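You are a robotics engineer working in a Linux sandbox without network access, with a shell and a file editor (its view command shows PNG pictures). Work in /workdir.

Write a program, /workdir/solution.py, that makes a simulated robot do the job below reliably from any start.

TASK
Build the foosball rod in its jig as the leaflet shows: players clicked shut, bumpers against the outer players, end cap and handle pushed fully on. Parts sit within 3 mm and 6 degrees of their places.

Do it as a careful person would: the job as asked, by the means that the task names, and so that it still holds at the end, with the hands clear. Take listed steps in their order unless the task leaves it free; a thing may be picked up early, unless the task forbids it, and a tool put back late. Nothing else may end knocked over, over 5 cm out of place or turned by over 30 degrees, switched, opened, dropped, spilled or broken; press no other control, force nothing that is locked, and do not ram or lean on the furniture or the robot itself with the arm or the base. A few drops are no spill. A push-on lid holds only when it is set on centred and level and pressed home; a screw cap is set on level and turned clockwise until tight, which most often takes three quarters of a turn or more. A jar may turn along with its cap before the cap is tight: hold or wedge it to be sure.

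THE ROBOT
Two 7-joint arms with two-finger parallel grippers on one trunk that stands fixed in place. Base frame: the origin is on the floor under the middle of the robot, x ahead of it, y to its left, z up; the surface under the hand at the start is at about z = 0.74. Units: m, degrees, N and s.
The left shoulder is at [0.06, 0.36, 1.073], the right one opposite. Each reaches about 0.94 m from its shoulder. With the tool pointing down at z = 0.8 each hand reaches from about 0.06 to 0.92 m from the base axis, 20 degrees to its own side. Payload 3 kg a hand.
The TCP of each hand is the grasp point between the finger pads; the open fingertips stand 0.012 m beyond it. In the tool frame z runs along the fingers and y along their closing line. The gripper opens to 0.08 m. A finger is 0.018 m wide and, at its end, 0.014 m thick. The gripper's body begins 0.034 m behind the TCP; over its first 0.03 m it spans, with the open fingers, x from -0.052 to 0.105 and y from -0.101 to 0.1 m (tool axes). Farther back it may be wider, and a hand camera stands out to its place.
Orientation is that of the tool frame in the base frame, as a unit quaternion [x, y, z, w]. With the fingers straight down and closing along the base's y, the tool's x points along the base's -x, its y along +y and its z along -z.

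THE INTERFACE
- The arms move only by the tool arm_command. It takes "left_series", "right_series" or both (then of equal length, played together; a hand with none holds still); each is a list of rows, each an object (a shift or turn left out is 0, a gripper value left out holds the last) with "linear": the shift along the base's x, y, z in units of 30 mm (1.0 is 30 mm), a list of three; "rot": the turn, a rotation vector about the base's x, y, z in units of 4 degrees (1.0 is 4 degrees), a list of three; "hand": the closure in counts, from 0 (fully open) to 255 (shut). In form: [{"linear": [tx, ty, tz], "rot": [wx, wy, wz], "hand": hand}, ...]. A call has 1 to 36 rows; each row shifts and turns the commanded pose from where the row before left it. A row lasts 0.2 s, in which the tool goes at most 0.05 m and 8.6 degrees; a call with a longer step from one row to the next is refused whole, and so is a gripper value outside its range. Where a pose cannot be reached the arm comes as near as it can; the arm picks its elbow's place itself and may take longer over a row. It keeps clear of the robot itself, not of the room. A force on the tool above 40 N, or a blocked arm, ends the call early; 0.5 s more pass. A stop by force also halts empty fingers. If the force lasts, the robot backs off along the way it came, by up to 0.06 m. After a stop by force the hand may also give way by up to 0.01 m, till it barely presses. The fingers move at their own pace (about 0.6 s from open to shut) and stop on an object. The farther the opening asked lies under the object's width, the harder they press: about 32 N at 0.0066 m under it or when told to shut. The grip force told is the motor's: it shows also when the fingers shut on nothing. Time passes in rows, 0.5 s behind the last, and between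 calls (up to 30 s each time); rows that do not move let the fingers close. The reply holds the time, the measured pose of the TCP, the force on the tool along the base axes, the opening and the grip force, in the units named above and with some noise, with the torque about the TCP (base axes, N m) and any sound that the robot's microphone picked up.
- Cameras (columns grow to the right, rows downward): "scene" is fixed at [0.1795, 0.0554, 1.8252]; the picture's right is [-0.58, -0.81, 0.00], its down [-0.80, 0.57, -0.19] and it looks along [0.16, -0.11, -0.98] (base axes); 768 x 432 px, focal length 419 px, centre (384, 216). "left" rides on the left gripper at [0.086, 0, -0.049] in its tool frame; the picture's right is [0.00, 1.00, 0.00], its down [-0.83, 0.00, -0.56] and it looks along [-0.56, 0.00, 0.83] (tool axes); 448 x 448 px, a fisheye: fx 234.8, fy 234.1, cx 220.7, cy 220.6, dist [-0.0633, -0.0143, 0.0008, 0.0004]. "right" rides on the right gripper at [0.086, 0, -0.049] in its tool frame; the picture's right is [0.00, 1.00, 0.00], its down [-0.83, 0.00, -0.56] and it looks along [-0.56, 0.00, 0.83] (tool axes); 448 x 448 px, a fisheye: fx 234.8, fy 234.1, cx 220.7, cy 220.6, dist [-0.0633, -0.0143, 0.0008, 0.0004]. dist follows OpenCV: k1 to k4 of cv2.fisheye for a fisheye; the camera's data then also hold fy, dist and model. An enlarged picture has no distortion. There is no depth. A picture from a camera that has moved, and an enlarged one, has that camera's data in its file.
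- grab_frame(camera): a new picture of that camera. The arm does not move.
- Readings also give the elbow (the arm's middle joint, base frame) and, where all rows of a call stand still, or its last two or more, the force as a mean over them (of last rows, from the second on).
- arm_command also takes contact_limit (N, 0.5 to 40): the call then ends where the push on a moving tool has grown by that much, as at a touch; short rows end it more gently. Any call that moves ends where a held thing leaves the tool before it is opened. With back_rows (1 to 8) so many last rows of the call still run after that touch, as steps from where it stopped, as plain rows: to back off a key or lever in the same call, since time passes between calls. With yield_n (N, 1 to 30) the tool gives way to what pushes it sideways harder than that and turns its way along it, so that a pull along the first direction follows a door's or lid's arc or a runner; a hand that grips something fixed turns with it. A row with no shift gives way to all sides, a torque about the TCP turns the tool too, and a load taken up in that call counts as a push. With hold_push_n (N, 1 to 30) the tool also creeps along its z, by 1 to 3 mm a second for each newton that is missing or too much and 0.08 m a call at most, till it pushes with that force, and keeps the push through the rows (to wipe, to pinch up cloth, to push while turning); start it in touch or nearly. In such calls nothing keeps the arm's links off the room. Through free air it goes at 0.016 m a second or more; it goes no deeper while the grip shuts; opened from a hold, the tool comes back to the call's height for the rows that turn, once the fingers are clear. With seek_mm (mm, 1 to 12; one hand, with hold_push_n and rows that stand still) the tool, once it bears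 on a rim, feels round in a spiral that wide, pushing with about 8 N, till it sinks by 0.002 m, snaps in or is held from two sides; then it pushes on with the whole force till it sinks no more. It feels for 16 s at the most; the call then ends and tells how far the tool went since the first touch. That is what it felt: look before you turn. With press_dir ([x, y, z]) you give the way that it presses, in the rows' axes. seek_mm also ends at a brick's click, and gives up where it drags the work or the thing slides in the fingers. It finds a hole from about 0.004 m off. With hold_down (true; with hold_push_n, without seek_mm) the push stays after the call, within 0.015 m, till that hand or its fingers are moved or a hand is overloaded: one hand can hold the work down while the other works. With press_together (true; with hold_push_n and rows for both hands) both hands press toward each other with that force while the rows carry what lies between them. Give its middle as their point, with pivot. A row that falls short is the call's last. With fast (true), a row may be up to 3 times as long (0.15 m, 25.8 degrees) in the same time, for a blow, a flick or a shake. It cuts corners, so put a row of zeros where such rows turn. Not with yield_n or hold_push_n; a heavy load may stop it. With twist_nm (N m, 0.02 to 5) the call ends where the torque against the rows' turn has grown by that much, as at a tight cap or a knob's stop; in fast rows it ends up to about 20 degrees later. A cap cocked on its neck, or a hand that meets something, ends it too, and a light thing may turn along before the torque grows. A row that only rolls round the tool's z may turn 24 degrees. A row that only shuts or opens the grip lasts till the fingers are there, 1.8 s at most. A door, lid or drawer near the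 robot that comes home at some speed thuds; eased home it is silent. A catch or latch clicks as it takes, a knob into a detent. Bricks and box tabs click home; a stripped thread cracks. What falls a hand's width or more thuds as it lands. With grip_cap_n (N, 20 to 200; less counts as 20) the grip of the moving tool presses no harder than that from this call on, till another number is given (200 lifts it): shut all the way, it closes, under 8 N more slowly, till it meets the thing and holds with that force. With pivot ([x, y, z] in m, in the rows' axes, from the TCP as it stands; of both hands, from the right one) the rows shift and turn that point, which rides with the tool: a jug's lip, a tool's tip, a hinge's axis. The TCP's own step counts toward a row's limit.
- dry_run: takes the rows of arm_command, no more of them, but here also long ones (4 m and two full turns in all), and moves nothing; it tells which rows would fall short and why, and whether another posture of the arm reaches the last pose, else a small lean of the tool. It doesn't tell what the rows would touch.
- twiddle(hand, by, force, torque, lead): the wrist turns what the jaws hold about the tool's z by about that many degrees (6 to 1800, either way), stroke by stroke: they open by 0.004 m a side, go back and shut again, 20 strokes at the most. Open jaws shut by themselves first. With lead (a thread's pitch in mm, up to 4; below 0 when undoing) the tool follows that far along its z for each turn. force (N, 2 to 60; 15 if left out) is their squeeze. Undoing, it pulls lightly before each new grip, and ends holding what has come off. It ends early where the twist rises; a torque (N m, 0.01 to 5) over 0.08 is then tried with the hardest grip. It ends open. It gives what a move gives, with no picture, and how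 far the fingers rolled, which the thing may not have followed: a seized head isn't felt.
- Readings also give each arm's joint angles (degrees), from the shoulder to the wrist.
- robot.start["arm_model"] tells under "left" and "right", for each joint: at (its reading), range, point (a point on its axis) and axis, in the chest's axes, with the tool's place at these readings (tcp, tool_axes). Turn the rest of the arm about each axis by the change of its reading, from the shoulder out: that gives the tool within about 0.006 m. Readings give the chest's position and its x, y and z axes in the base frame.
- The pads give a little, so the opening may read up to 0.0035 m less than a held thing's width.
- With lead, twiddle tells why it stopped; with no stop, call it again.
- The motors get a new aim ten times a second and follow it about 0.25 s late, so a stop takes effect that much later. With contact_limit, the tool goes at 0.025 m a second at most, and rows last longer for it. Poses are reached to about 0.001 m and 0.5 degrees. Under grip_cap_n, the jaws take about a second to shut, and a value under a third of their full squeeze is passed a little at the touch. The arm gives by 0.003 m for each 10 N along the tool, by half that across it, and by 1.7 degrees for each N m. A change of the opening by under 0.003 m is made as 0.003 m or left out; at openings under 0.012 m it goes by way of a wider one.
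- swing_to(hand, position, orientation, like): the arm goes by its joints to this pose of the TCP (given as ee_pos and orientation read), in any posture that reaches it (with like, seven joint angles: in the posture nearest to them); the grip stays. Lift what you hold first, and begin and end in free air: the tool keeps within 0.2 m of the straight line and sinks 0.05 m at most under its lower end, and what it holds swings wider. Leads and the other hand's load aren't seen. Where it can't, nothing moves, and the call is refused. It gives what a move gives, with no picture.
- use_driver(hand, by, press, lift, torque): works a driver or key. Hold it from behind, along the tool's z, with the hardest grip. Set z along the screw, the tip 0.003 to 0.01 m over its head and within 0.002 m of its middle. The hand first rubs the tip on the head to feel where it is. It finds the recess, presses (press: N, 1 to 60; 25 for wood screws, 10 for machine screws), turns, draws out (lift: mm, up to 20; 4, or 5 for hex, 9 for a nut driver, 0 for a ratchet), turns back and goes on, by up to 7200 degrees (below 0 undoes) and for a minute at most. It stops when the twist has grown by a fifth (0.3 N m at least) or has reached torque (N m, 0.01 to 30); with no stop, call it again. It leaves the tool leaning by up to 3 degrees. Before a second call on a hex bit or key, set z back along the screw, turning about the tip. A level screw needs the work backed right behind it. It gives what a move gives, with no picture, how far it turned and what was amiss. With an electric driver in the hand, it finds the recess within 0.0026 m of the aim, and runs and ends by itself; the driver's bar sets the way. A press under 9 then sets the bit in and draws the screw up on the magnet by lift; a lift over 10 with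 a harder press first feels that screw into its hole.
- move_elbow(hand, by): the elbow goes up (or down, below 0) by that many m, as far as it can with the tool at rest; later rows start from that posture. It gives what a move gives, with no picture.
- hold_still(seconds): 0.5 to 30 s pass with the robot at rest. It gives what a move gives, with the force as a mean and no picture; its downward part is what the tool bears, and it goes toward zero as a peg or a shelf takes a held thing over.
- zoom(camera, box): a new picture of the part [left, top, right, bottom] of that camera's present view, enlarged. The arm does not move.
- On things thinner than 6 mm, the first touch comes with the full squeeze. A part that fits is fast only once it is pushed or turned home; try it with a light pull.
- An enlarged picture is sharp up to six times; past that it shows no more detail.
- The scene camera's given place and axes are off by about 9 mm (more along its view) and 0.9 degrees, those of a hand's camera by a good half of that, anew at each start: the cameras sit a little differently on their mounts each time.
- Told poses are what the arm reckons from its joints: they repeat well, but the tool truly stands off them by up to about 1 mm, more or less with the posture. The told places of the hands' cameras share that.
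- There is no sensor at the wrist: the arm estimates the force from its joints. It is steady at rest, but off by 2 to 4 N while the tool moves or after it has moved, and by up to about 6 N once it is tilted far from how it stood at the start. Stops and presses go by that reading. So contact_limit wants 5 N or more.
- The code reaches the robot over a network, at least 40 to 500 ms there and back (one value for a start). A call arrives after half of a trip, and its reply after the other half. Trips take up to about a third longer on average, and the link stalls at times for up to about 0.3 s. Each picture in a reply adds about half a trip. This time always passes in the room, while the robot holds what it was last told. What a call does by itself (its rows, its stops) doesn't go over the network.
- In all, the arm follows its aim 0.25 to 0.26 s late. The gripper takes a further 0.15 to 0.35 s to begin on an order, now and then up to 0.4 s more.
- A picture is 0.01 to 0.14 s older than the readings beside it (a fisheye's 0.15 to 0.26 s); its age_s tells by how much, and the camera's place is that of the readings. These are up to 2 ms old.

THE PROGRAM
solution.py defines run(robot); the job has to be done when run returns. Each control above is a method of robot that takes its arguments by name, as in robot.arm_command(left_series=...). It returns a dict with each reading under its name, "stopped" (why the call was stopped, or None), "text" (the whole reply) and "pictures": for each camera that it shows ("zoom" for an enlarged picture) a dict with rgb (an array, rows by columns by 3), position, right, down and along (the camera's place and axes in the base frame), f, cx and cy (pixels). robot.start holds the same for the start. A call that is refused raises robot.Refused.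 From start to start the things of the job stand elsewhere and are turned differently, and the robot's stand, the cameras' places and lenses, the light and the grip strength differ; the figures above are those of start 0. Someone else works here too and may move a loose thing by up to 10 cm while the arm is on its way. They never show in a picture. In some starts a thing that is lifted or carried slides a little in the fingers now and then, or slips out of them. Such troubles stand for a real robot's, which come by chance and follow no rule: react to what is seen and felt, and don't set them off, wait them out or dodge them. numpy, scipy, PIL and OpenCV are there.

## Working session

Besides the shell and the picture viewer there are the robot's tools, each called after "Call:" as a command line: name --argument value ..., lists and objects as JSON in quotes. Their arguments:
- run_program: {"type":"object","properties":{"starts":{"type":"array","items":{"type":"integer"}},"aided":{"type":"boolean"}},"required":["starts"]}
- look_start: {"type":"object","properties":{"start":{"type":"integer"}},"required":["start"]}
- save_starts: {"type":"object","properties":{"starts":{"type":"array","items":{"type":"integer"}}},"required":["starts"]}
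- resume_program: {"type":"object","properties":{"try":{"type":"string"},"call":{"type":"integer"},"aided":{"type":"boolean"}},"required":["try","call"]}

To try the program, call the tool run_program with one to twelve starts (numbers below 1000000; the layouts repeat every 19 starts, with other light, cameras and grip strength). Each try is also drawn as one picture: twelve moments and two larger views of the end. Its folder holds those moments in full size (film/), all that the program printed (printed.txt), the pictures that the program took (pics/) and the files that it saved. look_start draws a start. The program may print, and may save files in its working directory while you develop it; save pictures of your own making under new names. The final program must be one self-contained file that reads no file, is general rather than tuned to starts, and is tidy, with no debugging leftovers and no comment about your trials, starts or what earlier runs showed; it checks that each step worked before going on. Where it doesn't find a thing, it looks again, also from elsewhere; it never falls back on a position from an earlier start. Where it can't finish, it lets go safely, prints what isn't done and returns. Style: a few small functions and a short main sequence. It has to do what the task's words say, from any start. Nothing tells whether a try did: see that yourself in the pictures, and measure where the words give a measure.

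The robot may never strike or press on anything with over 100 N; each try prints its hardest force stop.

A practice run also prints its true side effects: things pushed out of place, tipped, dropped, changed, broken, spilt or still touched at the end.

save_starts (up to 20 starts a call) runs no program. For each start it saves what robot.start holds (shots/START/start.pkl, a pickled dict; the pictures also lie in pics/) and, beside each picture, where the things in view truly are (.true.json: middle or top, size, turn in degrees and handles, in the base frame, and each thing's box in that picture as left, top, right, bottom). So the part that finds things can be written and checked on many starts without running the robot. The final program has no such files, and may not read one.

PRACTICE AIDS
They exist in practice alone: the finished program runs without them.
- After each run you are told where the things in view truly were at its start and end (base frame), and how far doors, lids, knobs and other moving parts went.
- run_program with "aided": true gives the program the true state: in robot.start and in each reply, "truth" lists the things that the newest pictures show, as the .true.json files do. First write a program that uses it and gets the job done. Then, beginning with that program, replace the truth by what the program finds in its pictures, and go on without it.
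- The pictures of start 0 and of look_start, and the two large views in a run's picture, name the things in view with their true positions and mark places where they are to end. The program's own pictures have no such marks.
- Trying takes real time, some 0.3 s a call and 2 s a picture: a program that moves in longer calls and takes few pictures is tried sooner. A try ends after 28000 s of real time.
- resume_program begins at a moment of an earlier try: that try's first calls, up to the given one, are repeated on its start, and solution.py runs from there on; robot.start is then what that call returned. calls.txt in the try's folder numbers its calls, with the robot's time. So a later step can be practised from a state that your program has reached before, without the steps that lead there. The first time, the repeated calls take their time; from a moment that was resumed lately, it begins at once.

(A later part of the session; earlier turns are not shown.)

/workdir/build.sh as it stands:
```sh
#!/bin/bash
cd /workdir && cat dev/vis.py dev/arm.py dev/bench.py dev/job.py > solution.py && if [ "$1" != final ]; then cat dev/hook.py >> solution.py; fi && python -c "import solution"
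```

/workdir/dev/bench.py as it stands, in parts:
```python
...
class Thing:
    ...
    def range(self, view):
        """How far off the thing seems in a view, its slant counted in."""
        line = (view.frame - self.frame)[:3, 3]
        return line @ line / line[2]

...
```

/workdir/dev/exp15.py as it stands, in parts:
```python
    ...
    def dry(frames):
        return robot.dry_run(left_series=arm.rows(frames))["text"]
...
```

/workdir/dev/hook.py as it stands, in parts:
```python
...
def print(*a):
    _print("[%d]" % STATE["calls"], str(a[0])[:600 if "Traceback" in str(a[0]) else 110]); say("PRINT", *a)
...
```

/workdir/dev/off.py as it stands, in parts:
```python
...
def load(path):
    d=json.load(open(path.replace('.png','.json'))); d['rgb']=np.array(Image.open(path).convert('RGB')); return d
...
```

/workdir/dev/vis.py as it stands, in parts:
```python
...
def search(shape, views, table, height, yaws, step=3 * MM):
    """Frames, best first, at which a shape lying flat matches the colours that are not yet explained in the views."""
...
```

```bash
cd /workdir && sed -n 150,182p dev/job.py; cat dev/bench.py
```

```text
        return ((abs(x) < 45 * MM) & (z > 29.5 * MM)).any()

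    def free_spot(self, thing, pick, builders, margin):
        """A frame near a part where the picking arm can lay it down and one of the builders can take it for building."""
        future = [] if thing.shape is BACK else self.finished_build()
        room, apron = Room(self.bench.others(thing) + future, 6), footprint(thing.shape, margin, 1)
        places = apply(self.jig, np.insert(grid((-0.16, -0.56), (0.2, 0.57), 0.02), 2, -thing.shape.low[2], axis=1))
        for place in sorted(places, key=lambda place: np.linalg.norm(place - thing.frame[:3, 3])):
            for builder, yaw in product(builders, (-90, -45, 0, 90) if thing.shape in (BACK, FRONT) else (-90,)):
                spot = pose(*place, yaw * builder.sign)
                if (room.all.clears(spot, apron) and apply(inv(self.jig) @ spot, apron)[:, 0].min() > -0.195
                        and room.admits(pick.arm, spot, pick.grip) and room.admits(builder, spot, grips(thing.shape, True)[0])
                        and not self.in_lane(Thing(thing.shape, spot))):
                    return spot
        return None

    def direct_plans(self, things, goal, builders):
        """Ways to take one of the parts so that it can be built in at the goal."""
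        for thing in things:
            arms = sorted(builders, key=lambda arm: arm.stretch(thing.frame) + arm.stretch(goal))
            picks = Room(self.bench.others(thing), 4).picks(thing, arms, True)
            yield from islice((Plan(thing, pick, None) for pick in picks if pick.arm.reaches(goal @ pick.grip.frame)), 2)

    def relay_plans(self, things, builders):
        """Ways to move one of the parts to where a builder can get at it."""
        for (leeway, margin), thing in product(((6, 22), (4, 12), (2, 5)), things):
            arms = sorted(self.arms, key=lambda arm: arm.stretch(thing.frame))
            for pick in islice(Room(self.bench.others(thing), leeway).picks(thing, arms, False), 6):
                if (spot := self.free_spot(thing, pick, builders, margin)) is not None:
                    yield Plan(thing, pick, spot)

    def follow(self, plans, skip):
        """Carry out one of the plans, the first after some skipped ones. Returns it, or None if there is none."""


TELLTALE = {BACK: "green", FRONT: "green", BUMPER: "black", CAP: "yellow", HANDLE: "red"}
COUNTS = {BACK: 3, FRONT: 3, BUMPER: 2, CAP: 1, HANDLE: 1}
KINDS = ((FRONT, 9, range(0, 360, 10), 0.33), (HANDLE, 19, range(0, 180, 10), 0.5),  # shape, height, yaws, least share
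         (CAP, 14, range(0, 180, 15), 0.5), (BUMPER, 16, range(0, 180, 15), 0.55))


class Thing:
    """A shape at a place."""

    def __init__(self, shape, frame):
        self.shape, self.frame = shape, frame

    @property
    def points(self):
        return apply(self.frame, self.shape.skin[0])

    def covers(self, other):
        """Whether the other thing lies partly in this one's place."""
        return (self.shape.top(apply(inv(self.frame), other.points[::5])[:, :2])[0] != "").mean() > 0.15

    def range(self, view):
        """How far off the thing seems in a view, its slant counted in."""
        line = (view.frame - self.frame)[:3, 3]
        return line @ line / line[2]

    def visible(self, view):
        return view.values(view.clear, self.points).mean()

    def plain_in(self, view):
        return self.range(view) < 0.4 and self.visible(view) > 0.75

    def shows(self, view, maps, colour=None):
        """How well the thing shows one of its colours in a set of the view's maps."""
        colour = colour or TELLTALE[self.shape]
        points = self.points[self.shape.skin[1] == colour]
        clear = view.values(view.clear, points)
        return (view.values(maps[colour], points) * clear).sum() / (clear.sum() + 5)

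    def explain(self, views):
        """Keep the thing from being taken for something else."""
        for view in views:
            colours = ["wood"] if "wood" in self.shape.colours else view.maps
            view.blank([view.unexplained[colour] for colour in colours], self.shape, self.frame, 3)
            if self.shape is ROD:
                view.hide(ROD, self.frame)


class Relief:
    """The heights of a set of things over the table, widened by a margin (mm)."""

    def __init__(self, things, margin):
        self.heights = np.full((650, 1200), TABLE, np.float32)
        for thing in things:
            points = thing.points
            np.maximum.at(self.heights, self.cells(points), points[:, 2])
        self.heights = cv2.dilate(self.heights, np.ones((margin + 1,) * 2, np.uint8))

    @staticmethod
    def cells(points):
        return tuple(np.clip((points[:, :2] + [0, 1.2]) / (2 * MM), 0, [649, 1199]).astype(int).T)

    def clears(self, frame, points):
        """Whether points, given in a frame, lie above everything."""
        points = apply(frame, points)
        return (points[:, 2] >= self.heights[self.cells(points)]).all()


def sheet(low, high, z):
    """Points all over a level rectangle given in mm."""
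    return np.insert(grid(low, np.add(high, 0.1), 3), 2, z, axis=1) * MM


@lru_cache(None)
def underside(width, opening):
    """Points on the lower faces of a hand that shuts from an opening to a width (mm)."""
    outer = opening / 2 + 14.5
    finger = np.vstack([sheet((-9, -outer), (9, -width / 2 - 4), -12), sheet((-9, -outer - 6), (9, -outer), 12),
                        sheet((-9, -outer - 12), (9, -outer - 6), 19)])
    return np.vstack([finger, finger * [1, -1, 1], sheet((-24, -102), (24, 102), 32), sheet((-105, -36), (54, 36), 38)])


def footprint(shape, margin, z):
    """Points on a level rectangle round a shape, z (mm) above its bottom."""
    return sheet(shape.low[:2] / MM - margin, shape.high[:2] / MM + margin, shape.low[2] / MM + z)


class Bench:
    """The map of the table: the fixed things, the loose parts, and the parts that are built in."""

    def __init__(self, jig):
        self.jig, self.fixed, self.loose, self.built, self.rod = jig, [Thing(JIG, jig)], [], [], None
        self.lost_at = pose(0.17) @ jig  # where a missing part is looked for first

    def parts(self, shape):
        return [thing for thing in self.loose if thing.shape is shape]

    def missing(self):
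        return [shape for shape, count in COUNTS.items() if sum(thing.shape is shape for thing in self.loose + self.built) < count]

    def lose(self, thing):
        self.loose.remove(thing)
        self.lost_at = thing.frame

    def others(self, *things):
        return [thing for thing in (*self.fixed, *self.loose, *self.built, self.rod) if thing not in things]

    def find_fixtures(self, views):
        """Find the rod on its rest, the leaflet and the parts' rests."""
        self.fixed[0].explain(views)
        frame = search(ROD_REST, views, self.jig, 8 * MM, np.arange(-21, 22, 1.5))[0][1]
        frame, share, _ = refine(ROD_REST, frame, views, (5, 5, 0, 0, 0, 2))
        score, leaflet = find_leaflet([view for view in views if view.frame[0, 2] > 0.5], frame)
        if share < 0.35 or score < 0.5:
            raise Mishap("the rod's rest or the leaflet was not seen")
        self.rod = Thing(ROD, lifted(frame, 28 * MM))
        self.fixed[1:] = Thing(ROD_REST, frame), Thing(LEAFLET, leaflet)
        self.fixed[1].explain(views)
        for _, frame in search(RESTS[1], views, self.jig, 6 * MM, range(0, 180, 5))[:2]:
            fits = {shape: refine(shape, frame, views, (10, 5, 0, 0, 0, 4), reaches=(8, 5, 3, 2, 1.2)) for shape in RESTS}
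            shape = max(fits, key=lambda shape: fits[shape][1])
            self.fixed.append(Thing(shape, fits[shape][0]))

    def rested(self, shape, frame):
        """The frame, level and at the height where the shape lies on what is under most of it."""
        frame = pose(*frame[:2, 3], TABLE, numbers(frame)[3])
        points, tops = apply(frame, shape.skin[0][::7]), TABLE
        for thing in self.fixed + [thing for thing in self.built if thing.shape is BACK]:
            if gap(thing.frame, frame)[0] < 320:
                tops = np.maximum(tops, thing.frame[2, 3] + thing.shape.top(apply(inv(thing.frame), points)[:, :2])[1][:, 2])
        return at_height(frame, np.median(tops) - shape.low[2])

    def fit(self, thing, views):
        """The part that lies about where the thing is, the share of its borders that is confirmed, and its best view."""
        views = sorted(views, key=lambda view: -thing.visible(view) ** 2 / thing.range(view))[:2]
        shape, guesses = thing.shape, [thing.frame]
        if shape is FRONT:
            shape = FRONT if thing.shows(views[0], views[0].maps, "stripe") > 0.35 else BACK
        else:
            yaw = self.likely_yaw(shape, thing.frame)
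            turns = [(numbers(thing.frame)[3] - yaw + 90) % 180 - 90] if shape is HANDLE else (0, -30, 30, -60, 60, 90)
            guesses = [pose(*thing.frame[:3, 3], yaw + turn) for turn in turns]
        fits = [refine(shape, guess, views, (5, 5, 0, 0, 0, 8)) for guess in guesses]
        frame, share, _ = max(fits, key=lambda fit: fit[1] + 0.08 * (gap(fit[0], guesses[0])[1] < 15))
        return Thing(shape, frame), share, views[0]

    def likely_yaw(self, shape, frame):
        """How a round part would lie: as it did before, else along the nearest rest with its opening towards the jig."""
        for old in self.loose[::-1]:
            if old.shape is shape and gap(old.frame, frame)[0] < 120:
                return numbers(old.frame)[3]
        rest = min(self.fixed[3:], key=lambda rest: gap(rest.frame, frame)[0]).frame
        return numbers(rest)[3] + 180 * (rest[1, 0] * (frame - self.jig)[1, 3] > 0)

    def detect(self, views, known, shape, height, yaws, least):
        """The parts of a kind that the views show, each with its best view."""
        frames = [thing.frame for thing in known] + [frame for _, frame in search(shape, views, self.jig, height * MM, yaws)]
        guesses = [Thing(shape, self.rested(shape, frame)) for frame in frames]
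        fits = [self.fit(guess, views) for guess in guesses
                if any(guess.range(view) < 0.7 and guess.shows(view, view.unexplained) > 0.2 for view in views)]
        for thing, share, view in sorted(fits, key=lambda fit: -fit[1]):
            on_table = (thing.frame - self.jig)[0, 3] > -0.19
            if share > least and on_table and thing.visible(view) > 0.4 and thing.shows(view, view.unexplained) > 0.28:
                thing.explain(views)
                yield thing, view

    def observe(self, views):
        """Bring the map of the loose parts up to date."""
        for thing in self.others(*self.loose):
            thing.explain(views)
        for kind in KINDS:
            known = [thing for thing in self.loose if TELLTALE[thing.shape] == TELLTALE[kind[0]]]
            for thing, view in list(self.detect(views, known, *kind)):
                old = next((old for old in known if old.covers(thing)), None)
                if old is None:
                    self.loose.append(thing)
                    continue
                known.remove(old)
                if thing.plain_in(view):
                    old.shape, old.frame = thing.shape, thing.frame
            for thing in known:
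                if any(thing.plain_in(view) and thing.shows(view, view.unexplained) < 0.2 for view in views):
                    self.lose(thing)
                else:
                    thing.explain(views)


Grip = namedtuple("Grip", "frame width opening")
Pick = namedtuple("Pick", "arm grip slide")
PLAYER_HOLDS = (-57, 0, 22), (32, 0, 18), (-40, 0, 17), (-22, 0, 25)  # place along the part, turn, width
HOLDS = {BACK: ((2.5, 0, 30), *PLAYER_HOLDS), FRONT: ((18, 0, 30), (2.5, 0, 30), *PLAYER_HOLDS),
         BUMPER: ((-2, 0, 24), (0, 90, 22)), CAP: ((0, 0, 21), (0, 90, 24)), HANDLE: ((0, 0, 30), (-28, 0, 30), (28, 0, 30))}


def grips(shape, for_building):
    """The ways to hold a part. It is built in by its first hold, a round part with the camera behind it."""
    holds = HOLDS[shape][:1] if for_building else HOLDS[shape]
    flips = (0,) if for_building and shape not in (BACK, FRONT) else (0, 180)
    height = (15.3 if shape in (BACK, FRONT) else 4.5) * MM
    return [Grip(pose(along * MM, 0, height, turn + flip), width, width + room)
            for room in (16, 9) for along, turn, width in holds for flip in flips]


class Room:
    """The room that a set of obstacles leaves to hands and parts. A part may lie under the rod, but under nothing else."""

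    def __init__(self, obstacles, margin):
        self.all = Relief(obstacles, margin)
        self.roof = Relief([thing for thing in obstacles if thing.shape is ROD], margin)
        self.walls = Relief([thing for thing in obstacles if thing.shape is not ROD], margin)

    def admits(self, arm, frame, grip):
        """Whether an arm can come down to a part at this frame, and shut or open there."""
        return arm.reaches(frame @ grip.frame) and self.all.clears(frame @ grip.frame, underside(grip.width, grip.opening))

    def slide(self, thing, arm, grip):
        """The shortest level shift after which a part can be lifted, or None."""
        skin = thing.shape.skin[0][::3]
        if self.roof.clears(thing.frame, skin):
            return np.zeros(3)
        sole = np.insert(skin[:, :2], 2, thing.shape.low[2] + 3 * MM, axis=1)
        for length, yaw in product(range(15, 100, 10), range(0, 360, 30)):
            shift = apply(pose(yaw=yaw), [length * MM, 0, 0])
            way = [pose(*share * shift) @ thing.frame for share in np.linspace(1, 0.15, 10)]
            if self.roof.clears(way[0], skin) and all(
                    self.walls.clears(frame, sole) and self.admits(arm, frame, grip._replace(opening=grip.width)) for frame in way):
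                return shift
        return None

    def picks(self, thing, arms, for_building):
        """The ways in which the arms can take a part, the best first."""
        for grip, arm in product(grips(thing.shape, for_building), arms):
            if self.admits(arm, thing.frame, grip) and (slide := self.slide(thing, arm, grip)) is not None:
                yield Pick(arm, grip, slide)
```

```bash
cd /workdir && cat dev/vis.py; cat dev/hook.py; cat dev/exp15.py
```

```text
from collections import namedtuple
from functools import cached_property, lru_cache
from itertools import chain, cycle, islice, product

import cv2
import numpy as np
from scipy.optimize import least_squares
from scipy.spatial import ConvexHull
from scipy.spatial.transform import Rotation

MM = 0.001
TABLE = 0.74


def pose(x=0.0, y=0.0, z=0.0, yaw=0.0, pitch=0.0, roll=0.0):
    """A 4 x 4 frame from a place in metres and turns in degrees."""
    frame = np.eye(4)
    frame[:3, :3] = Rotation.from_euler("ZYX", [yaw, pitch, roll], degrees=True).as_matrix()
    frame[:3, 3] = x, y, z
    return frame


def nudge(vector):
    """The frame of a small shift and rotation vector."""
    frame = np.eye(4)
    frame[:3, :3] = Rotation.from_rotvec(vector[3:]).as_matrix()
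    frame[:3, 3] = vector[:3]
    return frame


def apply(frame, points):
    return np.asarray(points, float) @ frame[:3, :3].T + frame[:3, 3]


inv = np.linalg.inv


def grid(low, high, step):
    """Places (x, y) all over a rectangle."""
    return np.mgrid[low[0]:high[0]:step, low[1]:high[1]:step].reshape(2, -1).T


def slab(outline, low, high):
    """Corners of a prism whose outline is given as (x, half width) pairs, in mm."""
    return np.array([(x, s * w, z) for x, w in outline for s in (-1, 1) for z in (low, high)], float)


def turned(profile, order=(0, 1, 2)):
    """Points of a body of revolution given as (place along the axis, radius) pairs, in mm."""
    angles = np.linspace(0, 2 * np.pi, 20, endpoint=False)
    return np.array([(x, r * np.cos(a), r * np.sin(a)) for x, r in profile for a in angles])[:, order]


class Shape:
    """A thing made of coloured convex solids."""

    def __init__(self, name, *solids, step=1.5, plain=()):
        self.name, self.step, self.plain = name, step * MM, plain
        self.colours = np.array([colour for colour, _ in solids] + [""])
        self.solids = [points * MM for _, points in solids]
        self.low, self.high = np.vstack(self.solids).min(axis=0), np.vstack(self.solids).max(axis=0)
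        self.planes, edges = [], []
        for index, points in enumerate(self.solids):
            hull = ConvexHull(points)
            self.planes.append(np.unique(hull.equations.round(7), axis=0))
            for face, corners in enumerate(hull.simplices):
                for k, other in enumerate(hull.neighbors[face]):
                    if other > face:
                        a, b = hull.points[np.delete(corners, k)]
                        edges.append([index, *a, *b, *hull.equations[face], *hull.equations[other]])
        self.edges = np.array(edges)

    def cast(self, origins, rays):
        """Which solid each ray meets first (-1 for none), and after how many ray lengths."""
        which, depth = np.full(len(rays), -1), np.full(len(rays), np.inf)
        for index, planes in enumerate(self.planes):
            slope = rays @ planes[:, :3].T + 1e-12
            reach = -(origins @ planes[:, :3].T + planes[:, 3]) / slope
            enter = np.where(slope < 0, reach, 0).max(axis=1)
            hit = (enter < np.where(slope > 0, reach, np.inf).min(axis=1)) & (enter < depth)
            which[hit], depth[hit] = index, enter[hit]
        return which, depth

    def top(self, places):
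        """The colours and the points of the upper surface over places (x, y); the colour is empty beside the shape."""
        which, depth = self.cast(np.insert(places, 2, 1, axis=1), np.tile([0, 0, -1], (len(places), 1)))
        return self.colours[which], np.insert(places, 2, 1 - depth, axis=1)

    @cached_property
    def skin(self):
        """Points all over the upper surface, and their colours."""
        colours, points = self.top(grid(self.low[:2] + 0.3 * MM, self.high[:2], 1.5 * MM))
        return points[colours != ""], colours[colours != ""]

    def outline(self, eye):
        """Points on the colour borders seen from the eye, their outward directions and both colours."""
        facing = [self.edges[:, k:k + 4] @ np.append(eye, 1) > 0 for k in (7, 11)]
        edges = self.edges[facing[0] != facing[1]]
        counts = np.ceil(np.linalg.norm(edges[:, 4:7] - edges[:, 1:4], axis=1) / self.step).astype(int)
        edges = np.repeat(edges, counts, axis=0)
        along = edges[:, 4:7] - edges[:, 1:4]
        points = edges[:, 1:4] + along * np.concatenate([(np.arange(n) + 0.5) / n for n in counts])[:, None]
        out = np.cross(along, points - eye)
        out *= (np.sign((out * (edges[:, 7:10] + edges[:, 11:14])).sum(axis=1)) / np.linalg.norm(out, axis=1))[:, None]
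        inner, _ = self.cast(eye, points - 0.2 * MM * out - eye)
        outer, depth = self.cast(eye, points + 0.6 * MM * out - eye)
        inside, outside = self.colours[edges[:, 0].astype(int)], self.colours[outer]
        keep = (self.colours[inner] == inside) & (inside != outside) & (depth > 0.98)
        return points[keep], out[keep], inside[keep], outside[keep]


def ramp(values, zero, one):
    return np.clip((values - zero) / (one - zero), 0, 1)


def colour_maps(rgb):
    """How much each pixel looks like each colour, judged against the grey of the table."""
    logs = np.log(cv2.GaussianBlur(rgb, (0, 0), 0.7) + 4)
    warm, golden = logs[..., 0] - logs[..., 1], logs[..., 1] - logs[..., 2]
    for _ in range(3):
        tint = np.hypot(warm, golden) + (logs[..., 1] < np.log(60))
        grey = tint <= max(0.22, np.percentile(tint, 1))
        warm, golden = warm - np.median(warm[grey]), golden - np.median(golden[grey])
    bright = np.exp(logs.max(axis=2) - np.median(logs.max(axis=2)[grey]))
    wood = ramp(warm, 0.06, 0.18) * ramp(golden, 0.1, 0.26)
    return {
        "green": ramp(-warm, 0.2, 0.6),
        "wood": wood,
        "nest": wood,
        "stripe": ramp(golden + 0.6 * warm, 0.15, 0.5) * ramp(warm, -0.5, -0.2),
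        "yellow": ramp(golden - 1.5 * warm, 0.15, 0.4) * ramp(warm, 0.0, 0.1) * ramp(bright, 0.6, 0.9),
        "red": ramp(warm - golden, -0.05, 0.1) * ramp(warm, 0.2, 0.35),
        "black": ramp(bright, 0.7, 0.45) * ramp(np.hypot(warm, golden), 0.45, 0.25),
    }


def sample(image, spots):
    """The values of an image at a list or a grid of pixel places."""
    grid = spots.reshape(len(spots), -1, 2).astype(np.float32)
    return cv2.remap(image, grid, None, cv2.INTER_LINEAR).reshape(spots.shape[:-1] + image.shape[2:])


class View:
    """A picture of a hand camera, with the camera's frame."""

    def __init__(self, picture, mount):
        self.lens = picture
        self.rgb = picture["rgb"].astype(np.float32)
        self.maps = colour_maps(self.rgb)
        self.unexplained = {colour: image.copy() for colour, image in self.maps.items()}
        rows, columns = np.indices(self.rgb.shape[:2])
        self.clear = ((np.hypot(columns - picture["cx"], rows - picture["cy"]) < 215) & (rows < 385)).astype(np.float32)
        axes = np.column_stack([picture["right"], picture["down"], picture["along"]])
        self.frame = nudge([*picture["position"], *Rotation.from_matrix(axes).as_rotvec()]) @ mount

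    def project(self, points):
        """Pixels of points given in the camera's frame."""
        lens = self.lens
        off_axis = np.hypot(points[..., 0], points[..., 1]) + 1e-12
        angle = np.minimum(np.arctan2(off_axis, points[..., 2]), 1.5)
        radius = angle * np.polyval([*lens["dist"][::-1], 1], angle ** 2)
        return points[..., :2] * (radius / off_axis)[..., None] * [lens["f"], lens["fy"]] + [lens["cx"] - 0.5, lens["cy"] - 0.5]

    def values(self, image, points):
        """What one of the view's maps holds at points given in the base frame."""
        return sample(image, self.project(apply(inv(self.frame), points)))

    def blank(self, images, shape, frame, margin):
        """Wipe a shape out of some of the view's maps."""
        covered = np.zeros(self.clear.shape, np.uint8)
        for index in range(len(shape.solids)):
            edges = shape.edges[shape.edges[:, 0] == index]
            points = np.linspace(edges[:, 1:4], edges[:, 4:7], 6).reshape(-1, 3)
            pixels = self.project(apply(inv(self.frame) @ frame, points))
            cv2.fillConvexPoly(covered, cv2.convexHull(np.rint(pixels).astype(np.int32)), 1)
        covered = cv2.dilate(covered, np.ones((2 * margin + 1,) * 2, np.uint8))
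        for image in images:
            image[covered > 0] = 0

    def hide(self, shape, frame, margin=1):
        """Leave out from now on what a shape covers."""
        self.blank([self.clear], shape, frame, margin)

    def borders(self, shape, placed, reach):
        """Where the colour borders of a shape, placed in the camera's frame, show within reach (m) of their places."""
        points, out, inside, outside = shape.outline(inv(placed)[:3, 3])
        spots = self.project(apply(placed, points))
        seen = sample(self.clear, spots) > 0.5
        if not seen.any():
            return np.zeros((0, 3)), np.zeros((0, 2)), np.zeros((0, 2)), np.zeros(0)
        points, out, inside, outside, spots = (a[seen] for a in (points, out, inside, outside, spots))
        normals = self.project(apply(placed, points + MM * out)) - spots
        scale = np.linalg.norm(normals, axis=1, keepdims=True)
        normals /= scale
        span = np.maximum(reach / MM * scale, 1.5)
        offsets = np.arange(-np.ceil(span.max()) - 2.5, np.ceil(span.max()) + 3, 0.5)
        lines = spots[:, None] + offsets[:, None] * normals[:, None]
        rgb = sample(self.rgb, lines)
        slope = np.linalg.norm(rgb[:, 5:-3] - rgb[:, 3:-5], axis=2)
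        change = np.zeros_like(slope)
        for colour, image in self.maps.items():
            side = (inside == colour).astype(float) - (outside == colour)
            if side.any():
                amount = sample(image, lines)
                change += side[:, None] * (amount[:, :-8] - amount[:, 8:])
        plain = np.isin(inside, shape.plain)
        change[plain] = np.maximum(change[plain], 0.3)
        offsets = offsets[4:-4]
        score = slope * np.clip(change, 0, 0.6) * np.exp(-0.7 * (offsets / span) ** 2) * (abs(offsets) <= span)
        rows, best = np.arange(len(points)), score.argmax(axis=1).clip(1, len(offsets) - 2)
        before, peak, after = (slope[rows, best + k] for k in (-1, 0, 1))
        shift = np.clip((after - before) / np.maximum(2 * (2 * peak - before - after), 1e-3), -1, 1)
        spots = spots + (offsets[best] + 0.5 * shift)[:, None] * normals
        return points, normals, spots, ramp(score[rows, best], 1.0, 8.0)


def refine(shape, frame, views, slack, mount_slack=(0,) * 6, reaches=(5, 3, 2, 1.2, 0.8)):
    """Fit a shape's frame to the views, by the given slack (mm, degrees) along and about its axes.

    Returns the frame, the share of its borders that the views confirm, and the correction of the camera's mount.
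    """
    scale = np.concatenate([slack, mount_slack]) * np.tile([MM] * 3 + [np.radians(1)] * 3, 2)
    state = np.zeros(12)

    def placed(view, state):
        return inv(view.frame @ nudge(state[6:] * scale[6:])) @ frame @ nudge(state[:6] * scale[:6])

    def errors(state):
        return np.concatenate([((view.project(apply(placed(view, state), points)) - spots) * normals).sum(axis=1)
                               for view, (points, normals, spots, _) in zip(views, found)])

    for reach in reaches:
        found = [view.borders(shape, placed(view, state), reach * MM) for view in views]
        trust = np.concatenate([f[3] for f in found])
        base = errors(state)
        slopes = np.column_stack([(errors(state + 1e-3 * e) - base) / 1e-3 if s else 0 * base
                                  for e, s in zip(np.eye(12), scale)])
        step = np.zeros(12)
        for width in np.geomspace(3 * reach, 0.5 * reach + 0.2, 6):
            weights = trust / (1 + ((base + slopes @ step) / width) ** 2) ** 2 * 0.5
            step = np.linalg.solve(slopes.T * weights @ slopes + np.eye(12), -slopes.T * weights @ base - state)
        state += step
    share = (trust * (abs(errors(state)) < 1.2)).sum() / max(len(trust), 20)
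    return frame @ nudge(state[:6] * scale[:6]), share, nudge(state[6:] * scale[6:])


def search(shape, views, table, height, yaws, step=3 * MM):
    """Frames, best first, at which a shape lying flat matches the colours that are not yet explained in the views."""
    plane = apply(table, np.moveaxis(np.mgrid[-0.19:0.42:step, -0.645:0.645:step, height:height + 0.5:1][..., 0], 0, -1))
    colours = [c for c in views[0].maps if c in shape.colours and c not in ("stripe", "nest")]
    maps, total = 0, 1e-3
    for view in views:
        points = apply(inv(view.frame), plane)
        pixels, distance = view.project(points), np.linalg.norm(points, axis=2)
        weight = sample(view.clear, pixels) * (distance < 0.55) / distance ** 8
        maps, total = maps + weight * np.array([sample(view.unexplained[c], pixels) for c in colours]), total + weight
    maps = (maps / total).astype(np.float32)
    radius = int(np.linalg.norm(np.maximum(-shape.low, shape.high)[:2]) / step) + 4
    places = np.mgrid[-radius:radius + 1, -radius:radius + 1].reshape(2, -1).T * step
    labels = shape.top(places)[0].reshape(2 * radius + 1, -1)
    labels[labels == "nest"] = "wood"
    around = cv2.dilate(np.uint8(labels != ""), np.ones((7, 7), np.uint8)) * (labels == "")
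    weights = np.sqrt([(labels == c).sum() for c in colours])
    kernels = [np.float32(((labels == c) / w ** 2 - around / around.sum()) * w / weights.sum()) for c, w in zip(colours, weights)]
    scores = np.zeros((len(yaws), *plane.shape[:2]), np.float32)
    for score, yaw in zip(scores, yaws):
        turn = cv2.getRotationMatrix2D((radius, radius), float(yaw), 1)
        for image, kernel in zip(maps, kernels):
            score += cv2.filter2D(image, -1, cv2.warpAffine(kernel, turn, kernel.shape), borderType=cv2.BORDER_CONSTANT)
    best, turns, found = scores.max(axis=0), scores.argmax(axis=0), []
    while len(found) < 12 and (best.max() > 0.25 or not found):
        cell = np.unravel_index(best.argmax(), best.shape)
        found.append((best[cell], pose(*plane[cell][:2], TABLE, yaws[turns[cell]])))
        best[np.linalg.norm(plane - plane[cell], axis=2) < 0.45 * max(shape.high - shape.low)] = 0
    return found


def find_leaflet(views, rod_rest):
    """The frame of the lower edge of the leaflet, a bright sheet that leans back behind the rod's rest."""
    def border(inset):
        spots = [(inset, y) for y in np.linspace(-0.2, 0.2, 15)]
        spots += [(up, side * (0.21 - inset)) for up in (0.015, 0.035, 0.055, 0.075) for side in (-1, 1)]
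        return [(0.45 * up, y, 0.89 * up + 3 * MM) for up, y in spots]

    places = apply(rod_rest, np.mgrid[0.04:0.22:0.004, -0.25:0.25:0.008, 0:1].reshape(3, -1).T)
    shades = [np.log(cv2.GaussianBlur(view.rgb, (0, 0), 1).sum(axis=2) + 10) for view in views]
    found = []
    for yaw in np.arange(-27, 28, 1.5):
        inner, outer = (places[:, None] + apply(pose(yaw=yaw), border(inset)) for inset in (5 * MM, -5 * MM))
        scores = sum(np.clip(view.values(shade, inner) - view.values(shade, outer), -0.2, 0.2).mean(axis=1)
                     for view, shade in zip(views, shades))
        found.append((scores.max() / (0.2 * len(views)), pose(*places[scores.argmax()], yaw)))
    return max(found, key=lambda candidate: candidate[0])


def player(name, *extras):
    """A player half, with its origin under the groove's middle and its head towards +x."""
    return Shape(name, ("black", slab([(-64, 11), (-51, 11)], 0, 11)), ("green", slab([(-51, 7), (-29, 9)], 0, 11)),
                 ("white", slab([(-29, 11), (-12, 13)], 0, 11)), ("green", slab([(22, 5), (25, 5)], 0, 11)), *extras)


def head(*profile):
    return "green", turned(profile, (1, 2, 0)) + [31, 0, 0]


def channel(name, length, width):
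    """A parts rest: a floor between two rails."""
    rail = slab([(-length / 2, 2), (length / 2, 2)], 0, 7.5)
    return Shape(name, ("wood", slab([(-length / 2, width / 2), (length / 2, width / 2)], 0, 5)),
                 *[("wood", rail + [0, s * (width / 2 - 2), 0]) for s in (-1, 1)], step=2.5)


PITCH, FLOOR, HALF, TIP = 130 * MM, 30 * MM, 11 * MM, 342 * MM
BACK = player("player back", ("green", slab([(-12, 15), (-6, 15)], 0, 11)), ("green", slab([(-6, 15), (6, 15)], 0, 5)),
              ("green", slab([(6, 15), (17, 15), (22, 10)], 0, 11)), head((0, 9), (11, 9)))
FRONT = player("player front", ("green", slab([(-12, 15), (17, 15), (22, 10)], 0, 11)), head((0, 9), (7, 9), (11, 5)),
               *[("stripe", slab([(-10.5, 2.2), (19.5, 2.2)], 11, 11.1) + [0, y, 0]) for y in (-8, 0, 8)])
BUMPER = Shape("bumper", ("black", turned([(-11, 9.5), (-9, 12), (9, 12), (11, 9.5)])))
CAP = Shape("end cap", ("yellow", turned([(-12, 7), (-9, 10.5), (11, 10.5), (12, 9.5)])))
HANDLE = Shape("handle", ("red", turned([(-47.5, 9.5), (-45, 13), (-39, 15), (10, 15), (33, 14)])),
               ("red", turned([(33, 14), (41, 15), (46, 15), (47.5, 13.5)])))
ROD = Shape("rod", ("steel", turned([(-289.5, 6), (340, 6), (342, 4.8)], (1, 0, 2))),
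            ("black", turned([(-339.5, 6.05), (-289.5, 6.05)], (1, 0, 2))),
            ("steel", turned([(-342, 4.8), (-339.5, 6)], (1, 0, 2))),
            *[("steel", turned([(s * 16, 6), (s * 18, 8.5), (s * 21.5, 8.5)], (1, 0, 2))) for s in (-1, 1)],
            step=2, plain=("steel",))
JIG = Shape("jig", ("wood", slab([(-75.5, 174.5), (51.5, 174.5)], 0, 13.7)),
            *[(colour, slab(outline, low, high) + [0, y, 0]) for y in (-130, 0, 130) for colour, outline, low, high in (
                ("wood", [(-69.5, 16.4), (-50, 16.4)], 13.7, 35.6), ("wood", [(-50, 14), (27, 14)], 13.7, 29.9),
                ("nest", [(-48, 14), (22, 14)], 29.9, 30), ("wood", [(27, 14.4), (45.5, 14.4)], 13.7, 35.6))],
            step=2.5, plain=("nest",))
ROD_REST = Shape("rod rest", ("wood", slab([(-13, 210), (13, 210)], 0, 6)),
                 *[("wood", slab([(-26, 10), (26, 10)], 0, 24) + [0, y, 0]) for y in (-220, 220)], step=3)
RESTS = channel("short rest", 170, 26), channel("long rest", 200, 29)
LEAFLET = Shape("leaflet", *[("paper", slab([(x - 4, 216), (200, 216)], 0, 2 * x + 10)) for x in range(0, 140, 5)])


# ---------------- development hooks ----------------
import pickle, time, traceback
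np.set_printoptions(suppress=True, linewidth=200)
TRUE = {BACK: "player back", FRONT: "striped player front", BUMPER: "rubber bumper", CAP: "end cap", HANDLE: "rod handle", ROD: "steel rod"}
STATE = {}
def six(T): return np.round(numbers(T) * [1000, 1000, 1000, 1, 1, 1], 1)
def say(*a):
    link = STATE["crew"].link
    with open("log.txt", "a") as f: _print("[%d %.0fs]" % (STATE["calls"], link.reading["time"]), *a, file=f)
import builtins
_print = builtins.print
def print(*a):
    _print("[%d]" % STATE["calls"], str(a[0])[:600 if "Traceback" in str(a[0]) else 110]); say("PRINT", *a)
def vs_truth(shape, frame):
    c = apply(frame, [-0.012 if shape in (BACK, FRONT) else 0, 0, {BACK: 0.008, FRONT: 0.0055}.get(shape, 0)])
    T = [t for t in STATE["crew"].link.reading.get("truth") or [] if t["name"] == TRUE.get(shape)]
    if not T: return ""
    t = min(T, key=lambda t: np.linalg.norm(c - t["centre"]))
    return "err %s yaw %.1f tilt %s" % (np.round((c - t["centre"]) * 1000, 1), (numbers(frame)[3] - t["yaw"] + 45) % 90 - 45, t.get("tilt"))
_call = Link.call
def call(self, control, **a):
    r = _call(self, control, **a); STATE["calls"] += 1
    extra = [l for l in r["text"].split("\n") if l.strip() and not l.startswith(("left", "right", "chest", "time", "truth", "stopped in"))]
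    if control == "arm_command" and (extra or (r["stopped"] and "as much as was asked" not in r["stopped"])): say("  note", extra, r["stopped"])
    return r
Link.call = call
_refine = refine
def refine(shape, frame, views, slack, *a, **k):
    out = _refine(shape, frame, views, slack, *a, **k)
    who = sys._getframe(1).f_code.co_name
    if who == "<listcomp>": who = sys._getframe(2).f_code.co_name
    if who not in ("fit", "<dictcomp>", "find_fixtures"): say("  fit", who, shape.name, "d", six(inv(frame) @ out[0]), "share %.2f" % out[1], vs_truth(shape, out[0]))
    return out
import sys
_play = Link.play
def play(self, paths, touch=None):
    out = _play(self, paths, touch)
    if touch: say("  feel", touch, out, *["%s left %s F %s" % (arm.side[0], six(inv(p[-1]) @ arm.frame)[:3], arm.read("contact_force")) for arm, p in paths.items()])
    return out
Link.play = play
def traced(owner, name, describe):
    f = getattr(owner, name)
    def g(*a, **k):
        say(name, describe(*a, **k)); return f(*a, **k)
    setattr(owner, name, g)
traced(Crew, "take", lambda c, t, p: f"{t.shape.name} {six(inv(c.jig) @ t.frame)} {p.arm.side} grip {six(p.grip.frame)[[0, 3]]} open {p.grip.opening} slide {np.round(p.slide * 1000)}")
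traced(Crew, "lay_down", lambda c, a, s: f"{a.load.shape.name} {six(inv(c.jig) @ s) if s is not None else None}")
traced(Crew, "recover", lambda c: "")
_observe = Bench.observe
def observe(self, views):
    before = list(self.loose); _observe(self, views)
    for t in before:
        if t not in self.loose: say("  gone", t.shape.name, six(inv(self.jig) @ t.frame))
    for t in self.loose:
        if t not in before: say("  new", t.shape.name, six(inv(self.jig) @ t.frame), vs_truth(t.shape, t.frame))
Bench.observe = observe
_attempt = Crew.attempt
def attempt(self, what, step, *a):
    say("STEP", what)
    return _attempt(self, what, step, *a)
Crew.attempt = attempt
_init = Crew.__init__
def init(self, robot):
    _init(self, robot); STATE.update(crew=self, calls=0)
Crew.__init__ = init
LOOKS = []
_look = Arm.look
def look(self):
    v = _look(self); c = STATE["crew"]; b = c.bench
    pack = lambda L: [(t.shape.name, t.frame) for t in L if t]
    LOOKS.append(dict(call=STATE["calls"], side=self.side, mount=self.mount, hand=self.frame, width=float(self.read("gripper_width")), jig=self.jig,
                      who=sys._getframe(1).f_code.co_name, load=self.load and (self.load.shape.name, self.held), truth=self.link.reading.get("truth"),
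                      bench=b and dict(jig=b.jig, fixed=pack(b.fixed), loose=pack(b.loose), built=pack(b.built), rod=pack([b.rod]))))
    return v
Arm.look = look
_run = run
def tally():
    c = STATE["crew"]
    if "truth" not in c.link.robot.start: return
    T = c.link.call("grab_frame", camera="scene")["truth"]
    J = np.round(c.jig[:3, 3], 2)
    rows = sorted((round((t["centre"][1] - J[1]) * 1000), t["name"].split()[-1], round((t["centre"][0] - J[0]) * 1000), round((t["centre"][2] - 0.74) * 1000))
                  for t in T if t["name"] in TRUE.values())
    want = {"back": ((-130, 0, 130), -12, 38), "front": ((-130, 0, 130), -12, 47), "rod": ((0,), 0, 41), "bumper": ((-156, 156), 0, 40.5), "cap": ((336,), 0, 40.5), "handle": ((-337,), 0, 41)}
    errs = [np.linalg.norm([min(abs(y - w) for w in want[n][0]), x - want[n][1], z - want[n][2]]) for y, n, x, z in rows]
    say("RESULT", len(rows), "worst %.1f" % max(errs), "clicks", c.link.clicks, rows)
_press = press_home
def press_home(crew, shapes, *a):
    say("press_home", shapes[0].name); _press(crew, shapes, *a)
def run(robot):
    try: _run(robot); tally()
    except Exception: print(traceback.format_exc())
    say("END"); pickle.dump(LOOKS, open("looks.pkl", "wb"))

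def run(robot):
    import pickle
    crew = Crew(robot); crew.jig = pose(0.51, -0.1, TABLE)
    for arm in crew.arms: crew.park(arm)
    arm = crew.left; out = []
    def dry(frames):
        return robot.dry_run(left_series=arm.rows(frames))["text"]
    for az in range(-120, 61, 20):
        for rel in (-130, -60, 0, 60):
            u = np.array([np.cos(np.radians(az)), np.sin(np.radians(az))])
            at = lambda r, z: pose(*(arm.shoulder[:2] + r * u), z, az + rel)
            lead = arm.steps(arm.aim, at(0.46, TRAVEL), 1)
            lead = [lead[len(lead) // 2], lead[-1]]
            frames = lead + [at(r, 0.755) for r in np.arange(0.46, 0.125, -0.01)]
            out.append(("in", az, rel, dry(frames)))
    for x in (0.22, 0.26, 0.3, 0.35, 0.41, 0.46, 0.51, 0.61):
        for yaw in (-135, -90, 0, 45):
            at = lambda y, z: pose(x, y, z, yaw)
            frames = [pose(0.5, 0.1, TRAVEL, yaw / 2), at(0.0, TRAVEL)] + [at(y, 0.755) for y in np.arange(0, -0.495, -0.015)]
            out.append(("across", x, yaw, dry(frames)))
    pickle.dump(out, open("dry.pkl", "wb"))
    print(out[0], out[9], out[-9])
```

```bash
cd /workdir && ./build.sh && python - <<'E'
import pickle,re
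D=pickle.load(open('runs/029_start0/dry.pkl','rb'))
for d in D[:6]: print(d)
E
```

```text
('in', -120, -130, "left hand would fall short: row 1, 2, 3, 4, 5, 6, 7, 8, 9, 10, 11, 12, 13, 14, 15, 16, 17, 18, 19, 20, 21, 22, 23, 24, 25, 26, 27, 28, 29, 30, 31, 32, 33, 34, 35, 36 (row 1: the arm would meet the robot's body; short by 0.261 m and 85.0 degrees; no clear posture reaches the last pose from here)")
('in', -120, -60, "left hand would fall short: row 1, 2, 3, 4, 5, 6, 7, 8, 9, 10, 11, 12, 13, 14, 15, 16, 17, 18, 19, 20, 21, 22, 23, 24, 25, 26, 27, 28, 29, 30, 31, 32, 33, 34, 35, 36 (row 1: the arm would meet the robot's body; short by 0.253 m and 60.0 degrees; no clear posture reaches the last pose from here)")
('in', -120, 0, "left hand would fall short: row 1, 2, 3, 4, 5, 6, 7, 8, 9, 10, 11, 12, 13, 14, 15, 16, 17, 18, 19, 20, 21, 22, 23, 24, 25, 26, 27, 28, 29, 30, 31, 32, 33, 34, 35, 36 (row 1: the arm would meet the robot's body; short by 0.263 m and 42.0 degrees; no clear posture reaches the last pose from here)")
('in', -120, 60, "left hand would fall short: row 1, 2, 3, 4, 5, 6, 7, 8, 9, 10, 11, 12, 13, 14, 15, 16, 17, 18, 19, 20, 21, 22, 23, 24, 25, 26, 27, 28, 29, 30, 31, 32, 33, 34, 35, 36 (row 1: the arm would meet the robot's body; short by 0.332 m and 26.0 degrees; no clear posture reaches the last pose from here)")
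('in', -100, -130, 'left hand would fall short: row 1, 2, 4, 5, 6, 7, 8, 9, 10, 11, 12, 13, 14, 15, 16, 17, 18, 19, 20, 21, 22, 23, 24, 25, 26, 27, 28, 29, 30, 31, 32, 33, 34, 35, 36 (row 1: joint 2, 4 at its end (1 is at the shoulder); short by 0.146 m and 48.0 degrees; no clear posture reaches the last pose from here)')
('in', -100, -60, 'left hand would fall short: row 1, 2, 4, 5, 6, 7, 8, 9, 10, 11, 12, 13, 14, 15, 16, 17, 18, 19, 20, 21, 22, 23, 24, 25, 26, 27, 28, 29, 30, 31, 32, 33, 34, 35, 36 (row 1: joint 2, 4 at its end (1 is at the shoulder); short by 0.146 m and 33.0 degrees; no clear posture reaches the last pose from here)')
```

```bash
cd /workdir && python - <<'E'
import pickle,re
D=pickle.load(open('runs/029_start0/dry.pkl','rb'))
for k,a,b,t in D:
    m=re.search(r'short: row ([\d, ]+)',t)
    rows=set(map(int,m.group(1).replace(',',' ').split())) if m else set()
    s=''.join('x' if i in rows else '.' for i in range(1,37))
    why=re.search(r'\((row.*?);',t)
    print(k,a,b,s,why.group(1)[:40] if why else t[:30])
E
```

```text
in -120 -130 xxxxxxxxxxxxxxxxxxxxxxxxxxxxxxxxxxxx row 1: the arm would meet the robot's bo
in -120 -60 xxxxxxxxxxxxxxxxxxxxxxxxxxxxxxxxxxxx row 1: the arm would meet the robot's bo
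in -120 0 xxxxxxxxxxxxxxxxxxxxxxxxxxxxxxxxxxxx row 1: the arm would meet the robot's bo
in -120 60 xxxxxxxxxxxxxxxxxxxxxxxxxxxxxxxxxxxx row 1: the arm would meet the robot's bo
in -100 -130 xx.xxxxxxxxxxxxxxxxxxxxxxxxxxxxxxxxx row 1: joint 2, 4 at its end (1 is at th
in -100 -60 xx.xxxxxxxxxxxxxxxxxxxxxxxxxxxxxxxxx row 1: joint 2, 4 at its end (1 is at th
in -100 0 xx.xxxxxxxxxxxxxxxxxxxxxxxxxxxxxxxxx row 1: joint 2, 4 at its end (1 is at th
in -100 60 xx.xxxxxxxxxxxxxxxxxxxxxxxxxxxxxxxxx row 1: joint 2, 4 at its end (1 is at th
in -80 -130 ...xxxxxxxxxxxxxxxxxxxxxxxxxxxxxxxxx row 4: the arm would meet the robot's bo
in -80 -60 ...xxxxxxxxxxxxxxxxxxxxxxxxxxxxxxxxx row 4: the arm would meet the robot's bo
in -80 0 ...xxxxxxxxxxxxxxxxxxxxxxxxxxxxxxxxx row 4: the arm would meet the robot's bo
in -80 60 ...xxxxxxxxxxxxxxxxxxxxxxxxxxxxxxxxx row 4: the arm would meet the robot's bo
in -60 -130 ........................xxxxxxxxxxxx row 25: the arm would meet the robot's b
in -60 -60 ..................xxxxxxxxxxxxxxxxxx row 19: the arm would meet the robot's b
in -60 0 ..................xxxxxxxxxxxxxxxxxx row 19: the arm would meet the robot's b
in -60 60 ..........................xxxxxxxxxx row 27: the arm would meet the robot's b
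in -40 -130 ...............................xxxxx row 32: the arm would meet the robot's b
in -40 -60 ............................xxxxxxxx row 29: the arm would meet the robot's b
in -40 0 ...........................xxxxxxxxx row 28: the arm would meet the robot's b
in -40 60 .............................xxxxxxx row 30: the arm would meet the robot's b
in -20 -130 ...............................xxxxx row 32: the arm would meet the robot's b
in -20 -60 ..............................xxxxxx row 31: the arm would meet the robot's b
in -20 0 ............................xxxxxxxx row 29: joint 4, 6 at its end (1 is at t
in -20 60 ..............................xxxxxx row 31: the arm would meet the robot's b
in 0 -130 ................................xxxx row 33: the arm would meet the robot's b
in 0 -60 ............................xxxxxxxx row 29: joint 4, 6 at its end (1 is at t
in 0 0 ............................xxxxxxxx row 29: the arm would meet the robot's b
in 0 60 ..............................xxxxxx row 31: the arm would meet the robot's b
in 20 -130 ................................xxxx row 33: the arm would meet the robot's b
in 20 -60 ..............................xxxxxx row 31: the arm would meet the robot's b
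in 20 0 ............................xxxxxxxx row 29: joint 4, 6 at its end (1 is at t
in 20 60 ..............................xxxxxx row 31: the arm would meet the robot's b
in 40 -130 ............................xxxxxxxx row 29: joint 4, 6 at its end (1 is at t
in 40 -60 ..............................xxxxxx row 31: the arm would meet the robot's b
in 40 0 ............................xxxxxxxx row 29: joint 4, 6 at its end (1 is at t
in 40 60 ............................xxxxxxxx row 29: joint 4, 6 at its end (1 is at t
in 60 -130 ..............................xxxxxx row 31: the arm would meet the robot's b
in 60 -60 ...........................xxxxxxxxx row 28: the arm would meet the robot's b
in 60 0 ............................xxxxxxxx row 29: joint 4, 6 at its end (1 is at t
in 60 60 ............................xxxxxxxx row 29: joint 4, 6 at its end (1 is at t
across 0.22 -135 ..........................xxxxxxxxx. row 27: the arm would meet the robot's b
across 0.22 -90 ....................xxxxxxxxxxxxxxx. row 21: the arm would meet the robot's b
across 0.22 0 ....................xxxxxxxxxxxxxxx. row 21: the arm would meet the robot's b
across 0.22 45 .................xxxxxxxxxxxxxxxxxx. row 18: the arm would meet the robot's b
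across 0.26 -135 ..............................xxxxx. row 31: the arm would meet the other arm
across 0.26 -90 ........................xxxxxxxxxxx. row 25: the arm would meet the robot's b
across 0.26 0 .......................xxxxxxxxxxxx. row 24: the arm would meet the robot's b
across 0.26 45 ..........................xxxxxxxxx. row 27: the arm would meet the other arm
across 0.3 -135 .............................xxxxxx. row 30: the arm is stretched
across 0.3 -90 ..............................xxxxx. row 31: the arm is stretched
across 0.3 0 .............................xxxxxx. row 30: the arm is stretched
across 0.3 45 ..............................xxxxx. row 31: joint 7 at its end (1 is at the 
across 0.35 -135 ............................xxxxxxx. row 29: the arm is stretched
across 0.35 -90 ............................xxxxxxx. row 29: the arm is stretched
across 0.35 0 ............................xxxxxxx. row 29: the arm is stretched
across 0.35 45 ............................xxxxxxx. row 29: the arm is stretched
across 0.41 -135 ...........................xxxxxxxx. row 28: the arm is stretched
across 0.41 -90 ...........................xxxxxxxx. row 28: the arm is stretched
across 0.41 0 ...........................xxxxxxxx. row 28: the arm is stretched
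across 0.41 45 ...........................xxxxxxxx. row 28: the arm is stretched
across 0.46 -135 .........................xxxxxxxxxx. row 26: the arm is stretched
across 0.46 -90 .........................xxxxxxxxxx. row 26: the arm is stretched
across 0.46 0 .........................xxxxxxxxxx. row 26: the arm is stretched
across 0.46 45 .........................xxxxxxxxxx. row 26: the arm is stretched
across 0.51 -135 .......................xxxxxxxxxxxx. row 24: the arm is stretched
across 0.51 -90 .......................xxxxxxxxxxxx. row 24: the arm is stretched
across 0.51 0 .......................xxxxxxxxxxxx. row 24: the arm is stretched
across 0.51 45 .......................xxxxxxxxxxxx. row 24: the arm is stretched
across 0.61 -135 .................xxxxxxxxxxxxxxxxxx. row 18: the arm is stretched
across 0.61 -90 .................xxxxxxxxxxxxxxxxxx. row 18: the arm is stretched
across 0.61 0 .................xxxxxxxxxxxxxxxxxx. row 18: the arm is stretched
across 0.61 45 .................xxxxxxxxxxxxxxxxxx. row 18: the arm is stretched
```

```bash
cd /workdir && cat lg.sh; for s in 3 6; do echo == $s; grep -n "fell short\|fall short" runs/028_start$s/log.txt | head -8 | cut -c1-260; done; head -5 runs/028_start3/calls.txt | cut -c1-300; ls runs/028_start3
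```

```text
#!/bin/bash
# lg.sh RUN [from] [to] : log lines by call number
awk -v a=${2:-0} -v b=${3:-99999} '{c=substr($1,2)+0} c>=a && c<=b' /workdir/runs/$1/log.txt | sed 's/  */ /g; s/\[ /[/g; s/player //g' | cut -c1-${W:-150}
== 3
32:[69 106s] PRINT player back: the arm fell short
35:[79 116s] PRINT player back: the arm fell short
38:[89 132s] PRINT player back: the arm fell short
41:[99 142s] PRINT player back: the arm fell short
55:[129 178s] PRINT player back: the arm fell short
58:[136 185s] PRINT player back: the arm fell short
61:[143 192s] PRINT player back: the arm fell short
64:[150 199s] PRINT player back: the arm fell short
== 6
21:[44 75s] PRINT player back: the arm fell short
24:[51 82s] PRINT player back: the arm fell short
27:[59 95s] PRINT player back: the arm fell short
30:[66 101s] PRINT player back: the arm fell short
35:[84 126s] PRINT player back: the arm fell short
49:[125 178s] PRINT player back: the arm fell short
56:[146 205s] PRINT player back: the arm fell short
63:[168 239s] PRINT player back: the arm fell short
1 3.0 s arm_command
2 6.0 s arm_command
3 6.1 s grab_frame
4 7.9 s arm_command
5 12.9 s arm_command
calls.txt
film
film.png
log.txt
looks.pkl
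pics
printed.txt
solution.py
```

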